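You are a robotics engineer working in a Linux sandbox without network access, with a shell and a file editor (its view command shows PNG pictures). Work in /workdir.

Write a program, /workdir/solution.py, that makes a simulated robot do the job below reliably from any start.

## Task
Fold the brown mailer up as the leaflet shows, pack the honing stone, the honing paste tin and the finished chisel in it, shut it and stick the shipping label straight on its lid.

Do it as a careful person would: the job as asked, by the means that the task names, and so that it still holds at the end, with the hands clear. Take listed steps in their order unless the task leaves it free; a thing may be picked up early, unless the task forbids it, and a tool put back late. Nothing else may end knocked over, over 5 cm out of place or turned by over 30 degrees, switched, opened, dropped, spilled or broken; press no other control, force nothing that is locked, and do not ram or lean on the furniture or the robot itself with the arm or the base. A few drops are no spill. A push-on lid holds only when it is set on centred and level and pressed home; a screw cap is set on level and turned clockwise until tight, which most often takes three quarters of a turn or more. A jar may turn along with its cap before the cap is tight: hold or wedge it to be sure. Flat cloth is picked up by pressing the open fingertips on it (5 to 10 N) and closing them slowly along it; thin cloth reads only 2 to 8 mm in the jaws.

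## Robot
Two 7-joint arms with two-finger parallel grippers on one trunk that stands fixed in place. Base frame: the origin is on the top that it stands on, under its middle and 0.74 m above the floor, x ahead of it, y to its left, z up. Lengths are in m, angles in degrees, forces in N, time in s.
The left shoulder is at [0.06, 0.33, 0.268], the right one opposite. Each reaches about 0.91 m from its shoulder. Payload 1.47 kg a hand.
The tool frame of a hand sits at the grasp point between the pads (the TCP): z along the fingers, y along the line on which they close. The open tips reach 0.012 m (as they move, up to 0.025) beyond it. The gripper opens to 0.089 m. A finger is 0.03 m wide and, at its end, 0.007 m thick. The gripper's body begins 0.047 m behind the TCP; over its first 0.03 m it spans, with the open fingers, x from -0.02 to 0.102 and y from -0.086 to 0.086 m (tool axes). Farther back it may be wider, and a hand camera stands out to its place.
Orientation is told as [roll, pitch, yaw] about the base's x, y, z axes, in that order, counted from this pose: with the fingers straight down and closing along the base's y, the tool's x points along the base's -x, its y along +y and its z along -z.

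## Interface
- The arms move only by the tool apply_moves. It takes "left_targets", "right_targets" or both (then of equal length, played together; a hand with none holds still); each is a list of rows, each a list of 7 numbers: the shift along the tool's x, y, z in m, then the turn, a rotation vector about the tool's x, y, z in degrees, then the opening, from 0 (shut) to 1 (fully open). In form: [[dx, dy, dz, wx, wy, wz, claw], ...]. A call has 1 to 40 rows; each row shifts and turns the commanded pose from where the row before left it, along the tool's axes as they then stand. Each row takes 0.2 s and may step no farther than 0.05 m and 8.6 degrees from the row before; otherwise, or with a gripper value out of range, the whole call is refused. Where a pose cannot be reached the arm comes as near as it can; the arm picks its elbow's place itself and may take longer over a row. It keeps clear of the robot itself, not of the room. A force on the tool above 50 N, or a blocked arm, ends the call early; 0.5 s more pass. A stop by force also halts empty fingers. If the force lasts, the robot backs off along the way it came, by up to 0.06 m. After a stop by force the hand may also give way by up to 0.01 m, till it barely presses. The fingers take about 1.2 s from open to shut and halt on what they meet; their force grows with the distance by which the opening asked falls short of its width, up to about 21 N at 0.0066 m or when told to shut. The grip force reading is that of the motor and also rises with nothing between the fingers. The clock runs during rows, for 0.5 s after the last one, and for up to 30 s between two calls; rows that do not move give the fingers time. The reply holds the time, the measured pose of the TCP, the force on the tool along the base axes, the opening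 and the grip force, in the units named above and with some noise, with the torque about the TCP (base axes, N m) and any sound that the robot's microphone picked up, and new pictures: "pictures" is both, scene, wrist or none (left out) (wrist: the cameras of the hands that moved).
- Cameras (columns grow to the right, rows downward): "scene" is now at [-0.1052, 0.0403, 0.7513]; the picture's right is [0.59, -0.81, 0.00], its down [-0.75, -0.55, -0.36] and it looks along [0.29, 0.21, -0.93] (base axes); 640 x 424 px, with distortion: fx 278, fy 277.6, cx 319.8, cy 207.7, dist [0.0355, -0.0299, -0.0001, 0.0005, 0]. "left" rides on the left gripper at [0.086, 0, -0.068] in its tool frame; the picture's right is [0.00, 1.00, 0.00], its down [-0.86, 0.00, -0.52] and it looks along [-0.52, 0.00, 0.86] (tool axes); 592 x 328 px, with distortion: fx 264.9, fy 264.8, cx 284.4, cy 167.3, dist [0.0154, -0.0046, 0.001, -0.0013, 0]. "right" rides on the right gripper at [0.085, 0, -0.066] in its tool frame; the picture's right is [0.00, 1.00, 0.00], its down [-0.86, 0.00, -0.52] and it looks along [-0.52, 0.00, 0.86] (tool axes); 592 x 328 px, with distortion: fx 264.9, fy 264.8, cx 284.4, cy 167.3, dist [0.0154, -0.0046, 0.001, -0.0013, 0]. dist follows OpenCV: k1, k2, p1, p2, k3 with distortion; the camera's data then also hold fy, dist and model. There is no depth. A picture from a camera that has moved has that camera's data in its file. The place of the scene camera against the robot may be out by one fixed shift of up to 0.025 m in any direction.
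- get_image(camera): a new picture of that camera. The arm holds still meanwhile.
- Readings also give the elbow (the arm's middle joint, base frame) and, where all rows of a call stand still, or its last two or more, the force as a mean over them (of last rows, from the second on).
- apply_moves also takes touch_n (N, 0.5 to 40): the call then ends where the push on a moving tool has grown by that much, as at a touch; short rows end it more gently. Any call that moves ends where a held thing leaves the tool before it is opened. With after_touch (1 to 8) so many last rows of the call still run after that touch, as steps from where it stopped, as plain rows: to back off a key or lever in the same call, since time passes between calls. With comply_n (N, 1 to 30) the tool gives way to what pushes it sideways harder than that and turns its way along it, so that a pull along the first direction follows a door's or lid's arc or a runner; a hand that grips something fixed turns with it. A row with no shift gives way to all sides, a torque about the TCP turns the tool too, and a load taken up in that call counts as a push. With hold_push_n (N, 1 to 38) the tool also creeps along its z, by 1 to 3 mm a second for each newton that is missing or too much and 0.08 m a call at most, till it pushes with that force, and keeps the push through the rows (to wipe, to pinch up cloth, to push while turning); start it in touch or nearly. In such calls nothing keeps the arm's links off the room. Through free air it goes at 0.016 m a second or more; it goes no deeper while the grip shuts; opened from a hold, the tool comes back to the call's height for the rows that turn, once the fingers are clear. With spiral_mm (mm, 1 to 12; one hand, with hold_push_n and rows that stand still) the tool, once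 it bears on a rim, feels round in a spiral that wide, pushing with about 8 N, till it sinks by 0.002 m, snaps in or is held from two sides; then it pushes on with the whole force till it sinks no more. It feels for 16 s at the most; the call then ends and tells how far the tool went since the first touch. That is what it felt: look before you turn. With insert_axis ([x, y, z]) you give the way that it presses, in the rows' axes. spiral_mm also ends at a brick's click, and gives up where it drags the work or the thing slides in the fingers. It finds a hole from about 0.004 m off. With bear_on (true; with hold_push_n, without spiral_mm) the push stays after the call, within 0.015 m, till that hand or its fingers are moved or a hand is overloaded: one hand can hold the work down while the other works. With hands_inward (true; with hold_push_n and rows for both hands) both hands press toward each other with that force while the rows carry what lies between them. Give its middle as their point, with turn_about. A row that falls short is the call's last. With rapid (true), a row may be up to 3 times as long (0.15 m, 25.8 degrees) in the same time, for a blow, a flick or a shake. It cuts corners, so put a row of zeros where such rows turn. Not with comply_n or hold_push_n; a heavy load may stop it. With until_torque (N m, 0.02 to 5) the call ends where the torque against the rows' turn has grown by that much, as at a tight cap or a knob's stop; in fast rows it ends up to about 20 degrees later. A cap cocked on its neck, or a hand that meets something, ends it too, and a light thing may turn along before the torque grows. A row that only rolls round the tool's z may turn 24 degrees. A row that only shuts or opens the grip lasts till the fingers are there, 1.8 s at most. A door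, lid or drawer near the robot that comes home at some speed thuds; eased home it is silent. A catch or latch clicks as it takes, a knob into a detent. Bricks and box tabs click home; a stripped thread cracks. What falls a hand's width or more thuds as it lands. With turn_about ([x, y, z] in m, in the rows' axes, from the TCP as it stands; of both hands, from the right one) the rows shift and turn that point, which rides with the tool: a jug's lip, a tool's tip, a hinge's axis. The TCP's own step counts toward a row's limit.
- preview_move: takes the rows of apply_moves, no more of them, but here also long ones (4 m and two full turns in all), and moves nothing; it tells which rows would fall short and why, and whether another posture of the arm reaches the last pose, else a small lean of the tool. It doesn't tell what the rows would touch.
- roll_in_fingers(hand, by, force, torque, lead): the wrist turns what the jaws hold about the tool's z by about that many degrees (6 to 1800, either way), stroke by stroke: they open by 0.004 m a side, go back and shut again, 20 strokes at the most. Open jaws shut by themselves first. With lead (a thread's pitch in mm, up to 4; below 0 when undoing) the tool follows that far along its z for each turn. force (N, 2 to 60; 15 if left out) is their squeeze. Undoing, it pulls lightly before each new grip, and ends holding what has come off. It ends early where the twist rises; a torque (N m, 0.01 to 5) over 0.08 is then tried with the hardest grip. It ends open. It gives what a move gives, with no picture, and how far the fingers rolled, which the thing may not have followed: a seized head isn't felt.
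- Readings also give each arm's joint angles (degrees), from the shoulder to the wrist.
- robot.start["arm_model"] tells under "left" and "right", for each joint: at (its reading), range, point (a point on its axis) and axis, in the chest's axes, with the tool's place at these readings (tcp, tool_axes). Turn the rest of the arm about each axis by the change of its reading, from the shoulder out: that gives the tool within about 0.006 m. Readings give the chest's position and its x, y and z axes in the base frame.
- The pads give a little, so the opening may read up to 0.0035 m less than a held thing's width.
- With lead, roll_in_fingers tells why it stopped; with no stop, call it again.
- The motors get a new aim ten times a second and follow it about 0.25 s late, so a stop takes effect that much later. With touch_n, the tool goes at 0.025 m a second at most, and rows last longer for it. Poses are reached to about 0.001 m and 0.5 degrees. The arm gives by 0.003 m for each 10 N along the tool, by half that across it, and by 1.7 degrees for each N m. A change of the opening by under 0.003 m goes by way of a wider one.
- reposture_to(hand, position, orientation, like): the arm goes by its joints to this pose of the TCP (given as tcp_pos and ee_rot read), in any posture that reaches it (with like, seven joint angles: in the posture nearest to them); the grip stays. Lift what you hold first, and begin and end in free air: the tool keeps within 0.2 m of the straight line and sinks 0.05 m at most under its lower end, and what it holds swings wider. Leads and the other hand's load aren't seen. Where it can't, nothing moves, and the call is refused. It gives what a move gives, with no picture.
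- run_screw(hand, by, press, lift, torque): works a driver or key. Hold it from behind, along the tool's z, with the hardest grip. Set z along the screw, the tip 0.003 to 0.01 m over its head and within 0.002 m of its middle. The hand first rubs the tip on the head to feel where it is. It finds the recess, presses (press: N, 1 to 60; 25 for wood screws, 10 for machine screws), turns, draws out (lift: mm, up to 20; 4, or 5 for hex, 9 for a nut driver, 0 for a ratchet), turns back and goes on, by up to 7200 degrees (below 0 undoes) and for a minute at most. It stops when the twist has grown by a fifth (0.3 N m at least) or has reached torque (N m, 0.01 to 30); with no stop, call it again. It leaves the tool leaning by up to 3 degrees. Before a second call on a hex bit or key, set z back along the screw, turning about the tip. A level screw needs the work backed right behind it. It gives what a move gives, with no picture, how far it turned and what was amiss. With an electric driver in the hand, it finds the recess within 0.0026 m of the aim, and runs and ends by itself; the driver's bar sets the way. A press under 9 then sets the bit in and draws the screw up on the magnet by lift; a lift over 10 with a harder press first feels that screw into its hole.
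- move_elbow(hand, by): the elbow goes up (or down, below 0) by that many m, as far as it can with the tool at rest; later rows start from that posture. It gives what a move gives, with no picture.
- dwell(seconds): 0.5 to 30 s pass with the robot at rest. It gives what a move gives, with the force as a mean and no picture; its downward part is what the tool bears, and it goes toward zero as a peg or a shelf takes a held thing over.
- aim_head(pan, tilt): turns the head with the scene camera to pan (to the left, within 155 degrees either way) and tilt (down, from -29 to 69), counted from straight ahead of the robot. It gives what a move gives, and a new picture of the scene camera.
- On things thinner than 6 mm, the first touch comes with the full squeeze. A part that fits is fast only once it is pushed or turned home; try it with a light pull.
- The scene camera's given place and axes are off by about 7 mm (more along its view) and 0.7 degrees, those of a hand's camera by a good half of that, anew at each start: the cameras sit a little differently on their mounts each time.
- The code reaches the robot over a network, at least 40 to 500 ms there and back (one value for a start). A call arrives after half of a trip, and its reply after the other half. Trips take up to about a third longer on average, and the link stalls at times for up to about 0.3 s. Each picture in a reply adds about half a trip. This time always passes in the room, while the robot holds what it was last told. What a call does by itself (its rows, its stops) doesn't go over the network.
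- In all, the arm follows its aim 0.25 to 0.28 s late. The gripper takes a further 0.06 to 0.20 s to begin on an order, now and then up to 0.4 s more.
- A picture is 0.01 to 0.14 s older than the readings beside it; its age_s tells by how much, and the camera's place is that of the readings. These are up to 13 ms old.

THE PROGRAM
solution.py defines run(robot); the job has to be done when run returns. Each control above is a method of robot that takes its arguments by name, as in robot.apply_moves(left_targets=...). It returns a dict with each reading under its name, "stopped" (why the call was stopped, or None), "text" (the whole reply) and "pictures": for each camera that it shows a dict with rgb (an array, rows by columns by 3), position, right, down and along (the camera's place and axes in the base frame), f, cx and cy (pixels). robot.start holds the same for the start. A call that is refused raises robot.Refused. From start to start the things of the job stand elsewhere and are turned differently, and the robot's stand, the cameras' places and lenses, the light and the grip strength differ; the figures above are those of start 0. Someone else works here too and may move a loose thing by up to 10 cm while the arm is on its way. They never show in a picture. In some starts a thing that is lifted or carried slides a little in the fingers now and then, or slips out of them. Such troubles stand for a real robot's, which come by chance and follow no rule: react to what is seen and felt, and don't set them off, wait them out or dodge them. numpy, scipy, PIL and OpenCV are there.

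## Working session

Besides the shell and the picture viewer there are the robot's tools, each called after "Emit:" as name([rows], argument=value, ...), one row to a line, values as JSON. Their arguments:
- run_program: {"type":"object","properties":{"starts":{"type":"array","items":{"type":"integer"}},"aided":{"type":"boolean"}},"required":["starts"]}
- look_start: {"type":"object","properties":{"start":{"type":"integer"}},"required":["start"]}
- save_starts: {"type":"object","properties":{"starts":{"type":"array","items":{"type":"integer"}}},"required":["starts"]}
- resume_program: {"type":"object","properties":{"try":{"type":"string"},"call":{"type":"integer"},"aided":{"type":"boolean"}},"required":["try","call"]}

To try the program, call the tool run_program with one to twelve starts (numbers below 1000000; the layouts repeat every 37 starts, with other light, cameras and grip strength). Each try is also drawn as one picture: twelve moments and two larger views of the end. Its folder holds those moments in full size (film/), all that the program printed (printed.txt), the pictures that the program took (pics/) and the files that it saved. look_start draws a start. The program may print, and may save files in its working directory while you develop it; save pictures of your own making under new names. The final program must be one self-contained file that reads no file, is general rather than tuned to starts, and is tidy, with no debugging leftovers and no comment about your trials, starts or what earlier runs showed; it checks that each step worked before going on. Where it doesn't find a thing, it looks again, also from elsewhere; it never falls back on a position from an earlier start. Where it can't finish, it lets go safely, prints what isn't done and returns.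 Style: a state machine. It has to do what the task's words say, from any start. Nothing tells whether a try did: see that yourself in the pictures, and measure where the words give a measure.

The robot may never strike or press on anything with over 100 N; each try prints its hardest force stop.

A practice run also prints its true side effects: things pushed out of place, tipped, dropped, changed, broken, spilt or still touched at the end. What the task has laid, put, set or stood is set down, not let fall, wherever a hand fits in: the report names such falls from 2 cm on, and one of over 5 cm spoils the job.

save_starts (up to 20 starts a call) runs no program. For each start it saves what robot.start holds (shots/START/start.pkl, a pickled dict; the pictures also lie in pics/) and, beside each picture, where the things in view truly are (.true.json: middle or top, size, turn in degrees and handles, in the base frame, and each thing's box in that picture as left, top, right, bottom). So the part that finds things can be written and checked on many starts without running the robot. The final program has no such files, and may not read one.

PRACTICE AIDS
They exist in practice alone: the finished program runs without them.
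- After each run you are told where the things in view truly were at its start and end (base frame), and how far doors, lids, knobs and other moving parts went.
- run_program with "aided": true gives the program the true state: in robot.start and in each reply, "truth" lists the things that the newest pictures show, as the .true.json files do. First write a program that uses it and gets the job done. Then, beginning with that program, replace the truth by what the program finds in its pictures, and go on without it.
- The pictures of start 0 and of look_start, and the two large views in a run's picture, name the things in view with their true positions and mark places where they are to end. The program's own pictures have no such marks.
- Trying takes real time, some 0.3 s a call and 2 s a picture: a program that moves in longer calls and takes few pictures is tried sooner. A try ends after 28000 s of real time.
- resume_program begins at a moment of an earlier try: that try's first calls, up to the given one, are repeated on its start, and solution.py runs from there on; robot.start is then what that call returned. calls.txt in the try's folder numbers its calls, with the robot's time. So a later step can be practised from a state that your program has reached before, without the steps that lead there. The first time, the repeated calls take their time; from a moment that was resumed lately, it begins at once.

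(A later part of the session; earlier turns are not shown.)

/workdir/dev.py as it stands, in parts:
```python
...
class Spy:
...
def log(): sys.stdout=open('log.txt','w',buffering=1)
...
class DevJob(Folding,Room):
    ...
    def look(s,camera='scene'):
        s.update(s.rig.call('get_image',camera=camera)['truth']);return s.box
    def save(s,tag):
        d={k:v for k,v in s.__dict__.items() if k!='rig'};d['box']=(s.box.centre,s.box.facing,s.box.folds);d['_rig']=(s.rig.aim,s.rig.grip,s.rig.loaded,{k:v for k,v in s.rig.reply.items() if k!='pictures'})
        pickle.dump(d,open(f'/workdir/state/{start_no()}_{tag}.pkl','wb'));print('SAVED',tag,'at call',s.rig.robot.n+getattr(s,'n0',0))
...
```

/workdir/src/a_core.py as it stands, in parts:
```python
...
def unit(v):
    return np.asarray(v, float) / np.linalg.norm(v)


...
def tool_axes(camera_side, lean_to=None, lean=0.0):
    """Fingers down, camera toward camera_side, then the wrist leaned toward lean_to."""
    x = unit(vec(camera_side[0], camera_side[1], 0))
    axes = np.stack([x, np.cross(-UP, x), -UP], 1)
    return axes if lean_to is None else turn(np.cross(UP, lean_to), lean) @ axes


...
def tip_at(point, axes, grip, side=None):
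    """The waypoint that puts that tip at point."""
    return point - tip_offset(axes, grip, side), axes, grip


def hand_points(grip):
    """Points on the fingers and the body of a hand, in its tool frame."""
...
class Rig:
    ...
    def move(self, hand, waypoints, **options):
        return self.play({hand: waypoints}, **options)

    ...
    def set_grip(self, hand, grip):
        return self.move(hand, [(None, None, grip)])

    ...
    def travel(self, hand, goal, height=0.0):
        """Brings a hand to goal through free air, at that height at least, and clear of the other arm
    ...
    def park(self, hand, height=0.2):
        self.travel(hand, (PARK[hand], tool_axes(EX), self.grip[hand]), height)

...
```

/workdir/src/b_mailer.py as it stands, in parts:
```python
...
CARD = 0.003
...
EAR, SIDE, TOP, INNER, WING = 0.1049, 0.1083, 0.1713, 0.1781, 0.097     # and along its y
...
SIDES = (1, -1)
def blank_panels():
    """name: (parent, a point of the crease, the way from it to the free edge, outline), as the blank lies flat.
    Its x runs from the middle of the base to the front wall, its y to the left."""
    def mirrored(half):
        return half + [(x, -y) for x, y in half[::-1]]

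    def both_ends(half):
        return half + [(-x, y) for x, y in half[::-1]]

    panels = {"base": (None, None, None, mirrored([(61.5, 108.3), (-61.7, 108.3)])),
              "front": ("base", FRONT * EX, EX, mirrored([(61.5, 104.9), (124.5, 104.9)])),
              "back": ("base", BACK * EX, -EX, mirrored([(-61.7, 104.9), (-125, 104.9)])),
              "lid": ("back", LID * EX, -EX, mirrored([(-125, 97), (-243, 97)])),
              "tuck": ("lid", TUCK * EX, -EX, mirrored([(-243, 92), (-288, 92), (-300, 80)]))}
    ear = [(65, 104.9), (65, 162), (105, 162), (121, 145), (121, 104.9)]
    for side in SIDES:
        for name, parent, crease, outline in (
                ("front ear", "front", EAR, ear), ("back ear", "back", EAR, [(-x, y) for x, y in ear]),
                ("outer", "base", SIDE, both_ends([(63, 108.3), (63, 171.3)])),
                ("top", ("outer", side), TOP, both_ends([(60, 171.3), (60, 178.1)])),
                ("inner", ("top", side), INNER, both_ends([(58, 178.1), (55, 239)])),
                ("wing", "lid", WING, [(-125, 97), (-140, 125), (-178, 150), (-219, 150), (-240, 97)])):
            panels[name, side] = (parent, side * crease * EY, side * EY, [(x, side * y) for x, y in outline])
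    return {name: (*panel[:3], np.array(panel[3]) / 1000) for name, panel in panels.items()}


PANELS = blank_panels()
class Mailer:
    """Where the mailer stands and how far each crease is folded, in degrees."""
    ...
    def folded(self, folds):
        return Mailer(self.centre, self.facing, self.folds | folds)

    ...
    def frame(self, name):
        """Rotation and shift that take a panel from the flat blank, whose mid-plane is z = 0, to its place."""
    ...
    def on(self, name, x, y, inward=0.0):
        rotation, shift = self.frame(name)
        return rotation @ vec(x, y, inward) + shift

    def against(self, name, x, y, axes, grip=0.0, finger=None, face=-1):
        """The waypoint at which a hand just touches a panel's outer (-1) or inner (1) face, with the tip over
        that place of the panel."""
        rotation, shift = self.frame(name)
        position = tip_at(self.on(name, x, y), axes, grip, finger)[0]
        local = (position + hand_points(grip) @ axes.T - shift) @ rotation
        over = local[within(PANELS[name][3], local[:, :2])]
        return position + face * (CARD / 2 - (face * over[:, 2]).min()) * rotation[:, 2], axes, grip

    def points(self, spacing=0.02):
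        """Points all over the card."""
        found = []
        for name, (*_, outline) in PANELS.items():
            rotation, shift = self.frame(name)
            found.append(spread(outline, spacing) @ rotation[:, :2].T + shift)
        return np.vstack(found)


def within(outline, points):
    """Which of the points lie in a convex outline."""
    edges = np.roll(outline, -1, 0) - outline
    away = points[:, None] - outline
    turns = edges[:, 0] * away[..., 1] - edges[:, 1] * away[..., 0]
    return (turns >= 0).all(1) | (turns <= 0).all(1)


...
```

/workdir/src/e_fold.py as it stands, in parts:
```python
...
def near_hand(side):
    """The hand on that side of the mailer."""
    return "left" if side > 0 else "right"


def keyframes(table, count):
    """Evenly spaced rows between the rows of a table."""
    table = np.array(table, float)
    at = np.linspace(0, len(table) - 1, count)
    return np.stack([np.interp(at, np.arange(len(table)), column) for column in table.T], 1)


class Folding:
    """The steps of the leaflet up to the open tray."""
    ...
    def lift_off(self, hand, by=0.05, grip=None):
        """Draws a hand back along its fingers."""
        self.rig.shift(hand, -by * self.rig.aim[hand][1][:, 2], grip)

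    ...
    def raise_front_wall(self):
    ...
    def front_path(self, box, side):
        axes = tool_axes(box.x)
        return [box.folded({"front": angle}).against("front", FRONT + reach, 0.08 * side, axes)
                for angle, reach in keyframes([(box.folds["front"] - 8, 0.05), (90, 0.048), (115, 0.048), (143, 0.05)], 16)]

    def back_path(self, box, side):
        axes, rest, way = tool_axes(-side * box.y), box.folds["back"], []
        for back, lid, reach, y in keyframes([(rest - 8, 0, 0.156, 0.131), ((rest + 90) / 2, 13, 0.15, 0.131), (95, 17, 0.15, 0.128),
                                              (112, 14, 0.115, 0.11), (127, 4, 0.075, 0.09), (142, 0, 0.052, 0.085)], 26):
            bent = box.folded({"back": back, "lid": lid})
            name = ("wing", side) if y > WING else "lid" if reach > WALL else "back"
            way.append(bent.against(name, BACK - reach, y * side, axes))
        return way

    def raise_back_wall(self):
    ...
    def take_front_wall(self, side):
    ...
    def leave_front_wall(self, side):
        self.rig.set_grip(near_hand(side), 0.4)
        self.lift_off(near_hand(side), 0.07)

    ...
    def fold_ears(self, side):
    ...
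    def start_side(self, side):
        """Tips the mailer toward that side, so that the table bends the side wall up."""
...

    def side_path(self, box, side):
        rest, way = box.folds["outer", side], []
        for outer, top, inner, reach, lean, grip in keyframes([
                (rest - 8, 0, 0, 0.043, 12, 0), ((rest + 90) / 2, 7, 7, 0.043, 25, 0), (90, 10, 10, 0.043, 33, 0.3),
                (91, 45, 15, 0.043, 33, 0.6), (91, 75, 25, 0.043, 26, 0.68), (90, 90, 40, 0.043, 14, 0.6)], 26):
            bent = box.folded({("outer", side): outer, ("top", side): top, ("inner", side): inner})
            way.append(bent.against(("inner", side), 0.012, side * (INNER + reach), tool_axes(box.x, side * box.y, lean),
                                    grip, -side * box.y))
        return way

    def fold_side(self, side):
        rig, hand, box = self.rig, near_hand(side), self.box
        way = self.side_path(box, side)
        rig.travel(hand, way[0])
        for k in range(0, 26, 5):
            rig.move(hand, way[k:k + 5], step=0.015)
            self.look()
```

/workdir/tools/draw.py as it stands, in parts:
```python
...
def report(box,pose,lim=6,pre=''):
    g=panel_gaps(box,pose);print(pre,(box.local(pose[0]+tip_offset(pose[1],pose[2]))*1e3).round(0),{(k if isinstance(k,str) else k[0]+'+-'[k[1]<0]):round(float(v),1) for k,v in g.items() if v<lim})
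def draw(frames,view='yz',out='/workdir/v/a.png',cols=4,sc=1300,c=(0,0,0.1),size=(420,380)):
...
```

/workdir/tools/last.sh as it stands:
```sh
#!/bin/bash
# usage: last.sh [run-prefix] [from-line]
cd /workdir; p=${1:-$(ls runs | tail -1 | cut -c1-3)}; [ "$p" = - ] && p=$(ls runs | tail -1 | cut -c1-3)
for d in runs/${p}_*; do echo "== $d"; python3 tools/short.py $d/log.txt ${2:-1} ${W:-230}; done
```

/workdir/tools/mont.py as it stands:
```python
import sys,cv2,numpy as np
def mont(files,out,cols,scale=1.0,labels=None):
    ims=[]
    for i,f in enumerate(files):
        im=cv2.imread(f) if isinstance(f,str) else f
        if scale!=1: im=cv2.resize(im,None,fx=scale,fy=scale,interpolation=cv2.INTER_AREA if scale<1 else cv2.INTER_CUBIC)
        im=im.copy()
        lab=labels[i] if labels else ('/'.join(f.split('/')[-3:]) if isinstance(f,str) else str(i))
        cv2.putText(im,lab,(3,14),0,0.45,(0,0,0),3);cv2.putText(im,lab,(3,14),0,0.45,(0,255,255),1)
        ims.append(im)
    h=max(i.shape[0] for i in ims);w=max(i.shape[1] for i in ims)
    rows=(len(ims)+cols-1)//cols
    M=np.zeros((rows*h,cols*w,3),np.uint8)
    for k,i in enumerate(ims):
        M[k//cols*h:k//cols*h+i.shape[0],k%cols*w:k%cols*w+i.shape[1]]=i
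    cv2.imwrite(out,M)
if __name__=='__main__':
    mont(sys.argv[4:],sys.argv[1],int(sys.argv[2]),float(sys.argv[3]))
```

View /workdir/v/a.png

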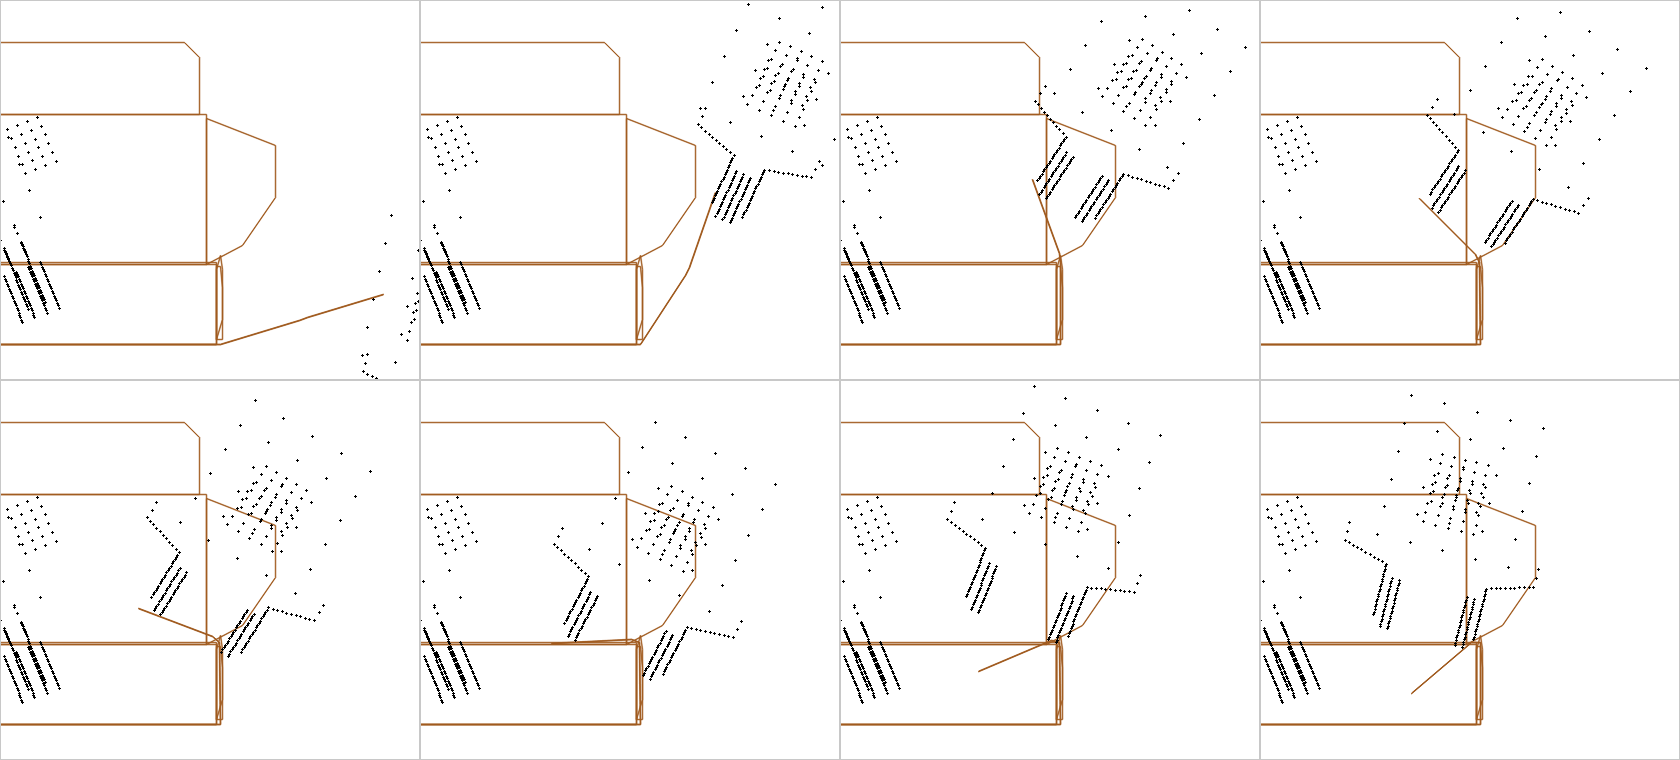

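```bash
cd /workdir; python3 - <<'E'
p='src/b_mailer.py';s=open(p).read()
a=s.index('    def against(');b=s.index('    def points(self, spacing')
s=s[:a]+'''    def against(self, name, x, y, axes, grip=0.0, finger=None, face=-1):
        """The waypoint at which a hand, or its finger that lies toward finger, just touches a panel's outer (-1)
        or inner (1) face, with the tip beside that place of the panel."""
        rotation, shift = self.frame(name)
        position, points = tip_at(self.on(name, x, y), axes, grip, finger)[0], hand_points(grip)
        if finger is not None:
            points = points[points[:, 1] * (axes[:, 1] @ finger) > 0]
        away = face * rotation[:, 2]
        away = unit(away - max(0, away @ axes[:, 2]) * axes[:, 2])
        local, local_away = (position + points @ axes.T - shift) @ rotation, away @ rotation
        needed = (face * CARD / 2 - local[:, 2]) / local_away[2]
        meets = within(PANELS[name][3], (local + np.outer(needed, local_away))[:, :2])
        return position + needed[meets].max(initial=0) * away, axes, grip

'''+s[b:]
open(p,'w').write(s)
p='src/e_fold.py';s=open(p).read()
s=s.replace("keyframes([(box.folds[\"front\"] - 8, 0.05), (90, 0.048), (115, 0.048), (143, 0.05)], 16)","keyframes([(box.folds[\"front\"] - 10, 0.036), (85, 0.046), (115, 0.048), (143, 0.05)], 16)")
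s=s.replace("(rest - 8, 0, 0.156, 0.131), ((rest + 90) / 2, 13, 0.15, 0.131)","(rest - 7, 0, 0.1, 0.131), ((rest + 90) / 2, 13, 0.144, 0.131)")
a=s.index('    def side_path')
s=s[:a]+'''    def side_path(self, box, side):
        """The inner finger lays the side over the ears and rolls its end down, while the outer one backs the wall."""
        rest, way, inward = box.folds["outer", side], [], -side * box.y
        for outer, top, inner, reach, lean, grip in keyframes([
                (rest - 7, 0, 0, 0.012, 10, 0), ((rest + 90) / 2, 7, 7, 0.038, 22, 0), (90, 10, 10, 0.043, 30, 0.4),
                (91, 45, 15, 0.043, 30, 0.72), (91, 70, 20, 0.043, 26, 0.72)], 21):
            bent = box.folded({("outer", side): outer, ("top", side): top, ("inner", side): inner})
            way.append(bent.against(("inner", side), 0.006, side * (INNER + reach), tool_axes(box.x, -inward, lean), grip, inward))
        for down, reach, lean in keyframes([(8, 0.043, 24), (35, 0.044, 17), (62, 0.047, 8), (88, 0.05, 0)], 16):
            bent = box.folded({("outer", side): 90, ("top", side): 90, ("inner", side): down})
            tip = bent.on(("inner", side), 0.006, side * (INNER + reach), -CARD / 2)
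            grip = (SIDE + CARD / 2 - side * box.local(tip)[1]) / cos(lean) / SPAN
            way.append(tip_at(tip, tool_axes(box.x, -inward, lean), grip, inward))
        return way

    def fold_side(self, side):
        rig, hand, box = self.rig, near_hand(side), self.box
        way = self.side_path(box, side)
        rig.travel(hand, way[0])
        for k in range(0, 37, 4):
            rig.move(hand, way[k:k + 4], step=0.015)
        rig.set_grip(hand, 0)
        self.look()
        rig.set_grip(hand, 0.35)
        self.lift_off(hand, 0.08)
        self.look()
'''
open(p,'w').write(s)
E
cat > /tmp/t.py <<'E'
import sys;sys.path.insert(0,'/workdir')
from tools.draw import *
F=Folding()
b=Mailer((0,0),0,{'front':50,'back':27})
print('front');[print((w[0]*1e3).round(0),end='') for w in F.front_path(b,1)[::3]];print()
print('back');[print((w[0]*1e3).round(0),end='') for w in F.back_path(b,1)];print()
b=b.folded({'front':90,'back':74,'lid':4})
b=b.folded({(e,s):85 for e in('front ear','back ear') for s in SIDES}).folded({('outer',1):25})
W=F.side_path(b,1)
fr=[]
T=list(keyframes([(18,0,0),(57,7,7),(90,10,10),(91,45,15),(91,70,20)],21))+[(90,90,d) for d in np.linspace(8,88,16)]
for k in (0,3,6,10,14,17,20,21,26,30,33,36):
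    bb=b.folded(dict(zip([('outer',1),('top',1),('inner',1)],T[k])));report(bb,W[k],3,f'{k} g={W[k][2]:.2f}');fr.append((bb,[W[k]]))
draw(fr,c=(0,0.14,0.09),size=(400,270))
E
python3 /tmp/t.py
```

```text
front
[125.  80.  49.][102.  80.  64.][77. 80. 72.][61. 80. 76.][44. 80. 73.][28. 80. 64.]
back
[-228.  131.   60.][-221.  131.   78.][-205.  131.   98.][-187.  131.  118.][-165.  131.  138.][-142.  131.  156.][-121.  130.  164.][-99. 130. 169.][-77. 129. 173.][-56. 129. 175.][-33. 128. 173.][-28. 124. 165.][-23. 121. 157.][-19. 117. 148.][-16. 114. 139.][-14. 110. 131.][-14. 106. 122.][-15. 102. 114.][-17.  98. 106.][-18.  94.  97.][-21.  90.  89.][-20.  89.  83.][-21.  88.  78.][-19.  87.  69.][-23.  86.  67.][-24.  85.  62.]
0 g=0.00 [  6. 239.  17.] {'inner+': -1.2}
3 g=0.00 [  6. 204.  61.] {'inner+': -0.7}
6 g=0.08 [  6. 161.  99.] {'inner+': -0.8}
10 g=0.40 [  6. 113. 105.] {'inner+': 0.0}
14 g=0.66 [ 6. 96. 83.] {'inner+': -0.0}
17 g=0.72 [ 6. 89. 67.] {'inner+': -0.0}
20 g=0.72 [ 6. 87. 53.] {'inner+': 0.0}
21 g=0.63 [ 6. 84. 49.] {'front ear+': -1.0, 'back ear+': 2.1, 'outer+': 0.0, 'inner+': -0.0}
26 g=0.53 [ 6. 87. 34.] {'front ear+': -1.0, 'back ear+': -0.8, 'outer+': -0.0, 'inner+': -0.3}
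30 g=0.40 [ 6. 92. 24.] {'front ear+': -1.0, 'back ear+': -1.5, 'outer+': 0.0, 'inner+': -0.5}
33 g=0.27 [ 6. 98. 18.] {'front ear+': -1.0, 'back ear+': -1.2, 'outer+': 0.0, 'inner+': -0.3}
36 g=0.13 [  6. 104.  15.] {'front ear+': -1.0, 'back ear+': -1.5, 'outer+': 0.0, 'inner+': -0.0}
```

View /workdir/v/a.png

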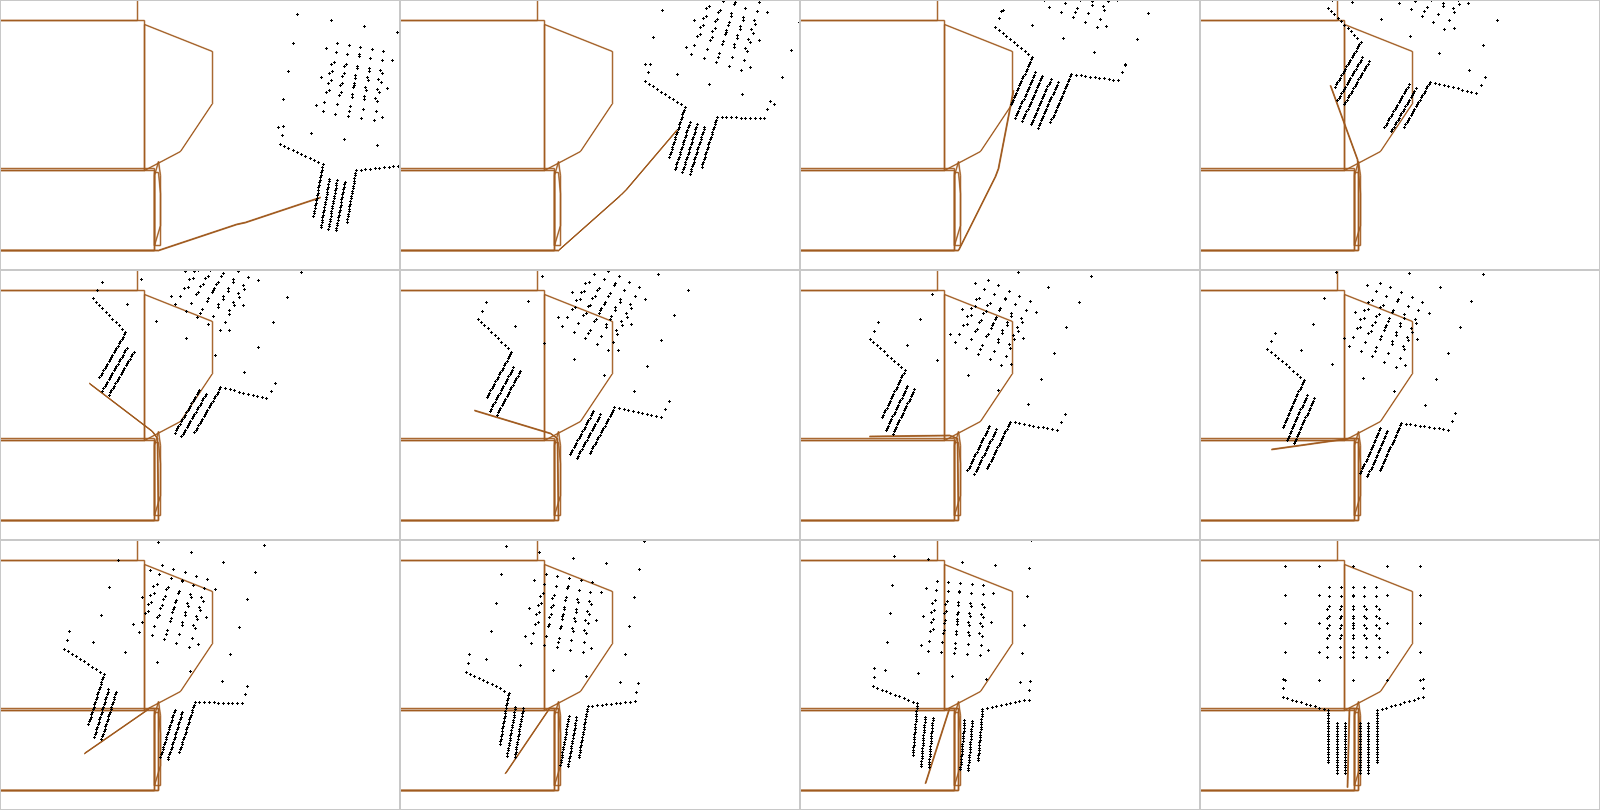

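```bash
cd /workdir; cat > solution.py <<'E'
import sys; sys.path.insert(0,'/workdir')
from dev import *
def run(robot):
    log();j=DevJob(Spy(robot));t0=time.time()
    try:
        j.raise_front_wall();j.save('front')
        j.raise_back_wall();j.save('back')
        for s in SIDES:
            j.rig.park(near_hand(s))
            j.take_front_wall(-s)
            j.fold_ears(s)
            if s>0: j.leave_front_wall(-s)
            j.save(f'ears{s}')
        j.rig.park('right')
        j.start_side(-1);j.save('tilt')
        j.fold_side(-1);j.save('side')
    except Failed as e: print('FAILED',e)
    print(time.time()-t0)
E
```

```text
(no output)
```

Emit:
run_program(starts=[33], aided=true)

```text
start 33: the program ran to its end; ended at 199 s after 98 calls; force stops 2, the hardest at 50 N; side effects: pk box front is still touched; pk box left inner is still touched; pressed on packing bench with the arm or base; picture: runs/036_start33/film.png
truly, at the start (base frame, m): brown mailer middle [0.321, 0.116, 0.002], turned 90.0 degrees; honing stone middle [0.418, -0.334, 0.009], turned -102.0 degrees; brown mailer inside top [0.317, 0.116, 0.003], turned 90.0 degrees; honing paste tin middle [0.411, -0.218, 0.009], turned -25.0 degrees; finished chisel middle [0.256, -0.209, 0.01], turned -154.0 degrees; shipping label middle [0.162, 0.565, 0.075], turned 71.0 degrees; brown mailer right front ear middle [0.412, 0.248, 0.002], turned to -0.0 degrees (shut 90.0, open 0.0); brown mailer right outer wall middle [0.321, 0.256, 0.002], turned to 0.0 degrees (shut 90.0, open 0.0); brown mailer right wall top middle [0.321, 0.29, 0.002], turned to 0.0 degrees (shut 90.0, open 0.0); brown mailer left inner wall middle [0.32, -0.094, 0.002], turned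 to 0.0 degrees (shut 90.0, open 0.0); brown mailer right inner wall middle [0.321, 0.325, 0.002], turned to 0.0 degrees (shut 90.0, open 0.0); brown mailer front wall middle [0.413, 0.115, 0.002], turned to 0.0 degrees (shut 90.0, open 0.0); brown mailer left wall top middle [0.32, -0.059, 0.002], turned to 0.0 degrees (shut 90.0, open 0.0); brown mailer left front ear middle [0.412, -0.017, 0.002], turned to -0.0 degrees (shut 90.0, open 0.0); brown mailer right back ear middle [0.229, 0.248, 0.002], turned to 0.0 degrees (shut 90.0, open 0.0); brown mailer left outer wall middle [0.32, -0.024, 0.002], turned to 0.0 degrees (shut 90.0, open 0.0)
truly, at the end (base frame, m): brown mailer middle [0.34, 0.152, 0.004], turned 103.0 degrees; honing stone middle [0.418, -0.334, 0.009], turned -102.0 degrees; brown mailer inside top [0.336, 0.152, 0.005], turned 103.0 degrees; honing paste tin middle [0.425, -0.13, 0.009], turned -21.0 degrees; finished chisel middle [0.256, -0.209, 0.01], turned -154.0 degrees; brown mailer front wall middle [0.4, 0.166, 0.035], turned to 90.5 degrees (shut 90.0, open 0.0); brown mailer left inner wall middle [0.386, -0.051, 0.016], turned to 1.7 degrees (shut 90.0, open 0.0); brown mailer right front ear middle [0.349, 0.268, 0.031], turned to 78.3 degrees (shut 90.0, open 0.0); brown mailer left wall top middle [0.378, -0.018, 0.011], turned to 2.0 degrees (shut 90.0, open 0.0); brown mailer left outer wall middle [0.371, 0.016, 0.008], turned to 3.1 degrees (shut 90.0, open 0.0); brown mailer right outer wall middle [0.31, 0.289, 0.002], turned to 1.1 degrees (shut 90.0, open 0.0); brown mailer left front ear middle [0.398, 0.052, 0.036], turned to 77.4 degrees (shut 90.0, open 0.0); brown mailer right wall top middle [0.302, 0.323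, 0.002], turned to 1.1 degrees (shut 90.0, open 0.0); brown mailer left back ear middle [0.285, 0.005, 0.023], turned to 1.2 degrees (shut 90.0, open 0.0); brown mailer back wall middle [0.254, 0.134, 0.021], turned to 33.5 degrees (shut 90.0, open 0.0); brown mailer right back ear middle [0.227, 0.263, 0.018], turned to 1.3 degrees (shut 90.0, open 0.0)
truly, parts that move: brown mailer right front ear turns from 90 (shut) to 0 (open) degrees: -0 at the start, -3.1 to 150.1 on the way, 78.3 at the end; brown mailer right outer wall turns from 90 (shut) to 0 (open) degrees: 0 at the start, 0 to 3.3 on the way, 1.1 at the end; brown mailer right wall top turns from 90 (shut) to 0 (open) degrees: 0 at the start, 0 to 1.1 on the way, 1.1 at the end; brown mailer left inner wall turns from 90 (shut) to 0 (open) degrees: 0 at the start, 0 to 1.7 on the way, 1.7 at the end; brown mailer right inner wall turns from 90 (shut) to 0 (open) degrees: 0 at the start, 0 to 1.1 on the way, 1.1 at the end; brown mailer front wall turns from 90 (shut) to 0 (open) degrees: 0 at the start, 0 to 137.9 on the way, 90.5 at the end; brown mailer left wall top turns from 90 (shut) to 0 (open) degrees: 0 at the start, -0.1 to 14.4 on the way, 2 at the end; brown mailer left front ear turns from 90 (shut) to 0 (open) degrees: -0 at the start, -3.8 to 149.2 on the way, 77.4 at the end
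```

```bash
cd /workdir; tools/last.sh - 30
```

```text
== runs/036_start33
#29 59s raise_front_wall:90 l[423.9 189.7 51.3] F-1.4,0.8,6 {front=64 back=31} box(349 116 2 10 0) 
#30 0s look<raise_front_wall:91 pic 
#31 62s raise_front_wall:92 l[428.3 190.6 49.9] {front=59} 
#32 63s set_grip<raise_front_wall:93 l[428 190.7 50] w27.1 {front=47} 
#33 64s lift_off<raise_front_wall:94 l[452.8 194.9 91.6] 
#34 0s look<raise_front_wall:95 pic 
SAVED front at call 34
#35 68s travel<hold_down:21 r[378.4 -53.8 36.2] 
#36 69s press<hold_down:22 r[378.3 -53.9 25.8] row 4 (right hand): touch
#37 71s push<press:300 r[378.8 -53.9 24.4] F-1.8,-4.0,14 
#38 72s push<press:304 r[378.7 -54.1 24.3] F0.0,1.1,15 
#39 76s travel<raise_back_wall:130 l[489.3 58.8 47.3] w0.0 
#40 81s raise_back_wall:131 l[394.2 42.1 67] F7,1.1,2.7 r[377.8 -54.2 24.2] F-0.8,0.1,15 {-front ear=-4 front=138 +front ear=-3} box(346 117 2 11 0) 
#41 0s look<raise_back_wall:132 pic 
#42 82s raise_back_wall:133 l[420.2 47.6 103.5] {-front ear=-1 front=71 +front ear=-1} 
#43 0s look<raise_back_wall:134 pic 
#44 88s travel<raise_back_wall:136 l[153.8 -58 67.5] 
#45 92s raise_back_wall:137 l[339 -16.5 172.9] F-1.3,-1.8,-0.1 {-wall top=2 -lid wing=58 tuck flap=-5 lid=9 back=88} 
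#46 0s look<raise_back_wall:138 pic 
#47 95s raise_back_wall:139 l[348.9 13.7 103.1] F0.5,1.3,-1.3 {-lid wing=42 lid=45 back=39} box(347 143 2 11 0) stops so far: 1,the hardest at 50 N | row 11 (right hand): the force on the tool passed its limit at 50 N
#48 0s look<raise_back_wall:140 pic 
#49 101s raise_back_wall:141 l[234.9 -38.8 159.3] stops so far: 1,the hardest at 50 N
#50 102s lift_off<raise_back_wall:142 r[380.7 -76.5 67.3] stops so far: 1,the hardest at 50 N
#51 102s raise_back_wall:143 l[214.4 -43 190.5] stops so far: 1,the hardest at 50 N
#52 0s look<raise_back_wall:144 pic 
SAVED back at call 52
#53 109s travel<park:288 l[362.9 478.7 236.6] stops so far: 1,the hardest at 50 N
#54 112s travel<take_front_wall:154 r[422.1 92.7 106.5] w40.0 stops so far: 1,the hardest at 50 N
#55 114s take_front_wall:155 r[407.4 113.4 45.4] {front=54 lid=42} box(315 147 2 11 0) stops so far: 1,the hardest at 50 N
#56 115s set_grip<take_front_wall:156 r[406.4 114.5 47.9] F-0.8,-0.5,4.4 w2.8 {front=89} box(335 151 2 12 0) stops so far: 1,the hardest at 50 N
#57 0s look<take_front_wall:159 pic 
#58 117s travel<fold_ears:175 l[386 323.5 106.8] r[407.5 114.4 48.1] F-1.1,-0.1,4.9 stops so far: 1,the hardest at 50 N
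#59 118s fold_ears:176 l[389.6 310.3 49.5] r[408 114.2 48.1] F-0.4,-0.6,6 box(337 151 2 12 0) stops so far: 1,the hardest at 50 N
#60 124s fold_ears:177 l[344.2 233.7 49.3] r[408.2 113.4 48.1] F0.1,-0.8,5 {+front ear=150} stops so far: 1,the hardest at 50 N
#61 0s look<fold_ears:178 pic 
#62 126s fold_ears:179 l[331.5 250.9 49.5] {+front ear=122} stops so far: 1,the hardest at 50 N
#63 126s lift_off<fold_ears:180 l[327 265.4 113.3] {+front ear=79} stops so far: 1,the hardest at 50 N
#64 0s look<fold_ears:181 pic 
#65 129s travel<fold_ears:175 l[205.1 328.2 85.3] stops so far: 1,the hardest at 50 N
#66 132s fold_ears:176 l[211.1 317 67.7] F0.2,-0.4,-1.5 the left forearm leant on something,up to 129 N | hardest press of base,trunk or arm so far: 125 N | stops so far: 2,the hardest at 50 N | row 3 (left hand): the arm was bloc
#67 133s fold_ears:177 l[211 318 66.1] the left forearm leant on something,up to 78 N | hardest press of base,trunk or arm so far: 125 N | stops so far: 3,the hardest at 50 N | row 2 (left hand): the arm was blocked (forearm on so
#68 0s look<fold_ears:178 pic 
#69 135s fold_ears:179 l[211.4 321.4 65.2] the left forearm leant on something,up to 99 N | hardest press of base,trunk or arm so far: 125 N | stops so far: 4,the hardest at 50 N | row 1 (left hand): the arm was blocked (forearm o
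#70 137s lift_off<fold_ears:180 l[210.9 326 69.7] F-1.7,-0.1,-1.5 the left forearm leant on something,up to 133 N | hardest press of base,trunk or arm so far: 129 N | stops so far: 5,the hardest at 50 N | row 2 (left hand): the ar
#71 0s look<fold_ears:181 pic 
#72 139s set_grip<leave_front_wall:162 r[407.7 113.4 48.6] w35.9 {front=71} box(333 150 2 12 0) hardest press of base,trunk or arm so far: 129 N | stops so far: 5,the hardest at 50 N
#73 140s lift_off<leave_front_wall:163 r[414 88.8 113.9] F0.6,1.6,0.0 hardest press of base,trunk or arm so far: 129 N | stops so far: 5,the hardest at 50 N
SAVED ears1 at call 73
#74 145s travel<park:288 r[361.8 -482.3 241.2] hardest press of base,trunk or arm so far: 129 N | stops so far: 5,the hardest at 50 N
#75 156s travel<take_front_wall:154 l[382.4 229.5 107.3] F1.4,0.3,-0.5 w40.1 hardest press of base,trunk or arm so far: 129 N | stops so far: 5,the hardest at 50 N
#76 158s take_front_wall:155 l[389.2 203.8 47.8] hardest press of base,trunk or arm so far: 129 N | stops so far: 5,the hardest at 50 N
#77 159s set_grip<take_front_wall:156 l[389.2 203.5 48.3] w2.6 {front=90} box(338 151 2 12 0) hardest press of base,trunk or arm so far: 129 N | stops so far: 5,the hardest at 50 N
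#78 0s look<take_front_wall:159 pic 
#79 164s travel<fold_ears:175 r[456 9.5 110.2] w0.1 hardest press of base,trunk or arm so far: 129 N | stops so far: 5,the hardest at 50 N
#80 165s fold_ears:176 r[453.7 24.3 52.4] hardest press of base,trunk or arm so far: 129 N | stops so far: 5,the hardest at 50 N
#81 170s fold_ears:177 r[380.4 75.4 51.9] {-front ear=149} hardest press of base,trunk or arm so far: 129 N | stops so far: 5,the hardest at 50 N
#82 0s look<fold_ears:178 pic 
#83 172s fold_ears:179 r[376.4 54.4 53.6] {-front ear=118} hardest press of base,trunk or arm so far: 129 N | stops so far: 5,the hardest at 50 N
#84 173s lift_off<fold_ears:180 r[378.4 39.1 116.2] {-front ear=78} hardest press of base,trunk or arm so far: 129 N | stops so far: 5,the hardest at 50 N
#85 0s look<fold_ears:181 pic 
#86 175s travel<fold_ears:175 r[290.4 -68.4 93.3] F1.4,0.8,-0.4 hardest press of base,trunk or arm so far: 129 N | stops so far: 5,the hardest at 50 N
#87 176s fold_ears:176 r[281.9 -27.8 49.9] {-back ear=-3} hardest press of base,trunk or arm so far: 129 N | stops so far: 5,the hardest at 50 N
#88 181s fold_ears:177 r[325.3 64.8 52.9] hardest press of base,trunk or arm so far: 129 N | stops so far: 5,the hardest at 50 N
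#89 0s look<fold_ears:178 pic 
#90 183s fold_ears:179 r[339.4 44.2 52.4] hardest press of base,trunk or arm so far: 129 N | stops so far: 5,the hardest at 50 N
#91 184s lift_off<fold_ears:180 r[346 22.7 115.6] hardest press of base,trunk or arm so far: 129 N | stops so far: 5,the hardest at 50 N
#92 0s look<fold_ears:181 pic 
SAVED ears-1 at call 92
#93 189s travel<park:288 r[361.3 -480.9 242.7] hardest press of base,trunk or arm so far: 129 N | stops so far: 5,the hardest at 50 N
#94 192s start_side:190 l[413.8 92.6 159.3] F0.2,2.6,6 w3.4 {-outer=14 lid=41 -wall top=14} box(353 84 100 12 40) hardest press of base,trunk or arm so far: 129 N | stops so far: 5,the hardest at 50 N
#95 0s look<start_side:191 pic {back=32}
#96 195s start_side:192 l[391.5 201.7 51.2] F-0.9,-3.2,6 {+outer=3 back=33} box(341 146 8 12 3) hardest press of base,trunk or arm so far: 129 N | stops so far: 5,the hardest at 50 N
#97 0s look<start_side:193 pic 
SAVED tilt at call 97
#98 199s travel<fold_side:213 r[406.3 -92.6 24.9] F-0.5,-0.6,1.5 {-inner=2 -wall top=2 -outer=3 +outer=1 -back ear=1} box(340 153 4 13 1) hardest press of base,trunk or arm so far: 129 N | stops so far: 6,the hardest at 50 N | row
FAILED a move ended early: row 13 (right hand): the force on the tool passed its limit at 50 N
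283.1223237514496
```

```bash
cd /workdir; cat >> tools/short.py <<'E'
E
sed -i 's|^    l=re.sub(r.(travel|    l=re.sub(r"hardest press of base,trunk or arm so far: \\d+ N( \\\| )?\|stops so far: \\d+,the hardest at \\d+ N( \\\| )?","",l)\n&|' tools/short.py; grep -n "hardest" tools/short.py; sed -n '67,68p' runs/036_start33/log.txt | cut -c1-600; ls runs/036_start33/pics/*scene.png | xargs -n1 basename | tr '\n' ' '; python3 tools/mont.py v/a.png 2 1.3 $(ls runs/036_start33/pics/*scene.png | sed -n '9p;13p;15p;19p')
```

```text
8:    l=re.sub(r"hardest press of base,trunk or arm so far: \d+ N( \| )?|stops so far: \d+,the hardest at \d+ N( \| )?","",l)
#64 0s look:70<fold_ears:181 get_image {'front': 89.8, '+front ear': 79.0}[([0.337, 0.151, 0.002], 102.0, 0)] taken
#65 129s travel:275<fold_ears:175  l[205.1 328.2  85.3] F=[-0.6, 0.1, 0.1] w=0.0 r[407.7 113.7  48.1] F=[0.4, 0.4, 5.2] w=2.8 {'front': 89.8, '+front ear': 78.7}[([0.337, 0.151, 0.002], 102.0, 0)] stops so far: 1, the hardest at 50 N
000_scene.png 020_scene.png 030_scene.png 034_scene.png 039_scene.png 044_scene.png 053_scene.png 055_scene.png 059_scene.png 061_scene.png 066_scene.png 073_scene.png 078_scene.png 081_scene.png 086_scene.png 089_scene.png 098_scene.png 103_scene.png 106_scene.png 110_scene.png 113_scene.png 116_scene.png 118_scene.png 
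```

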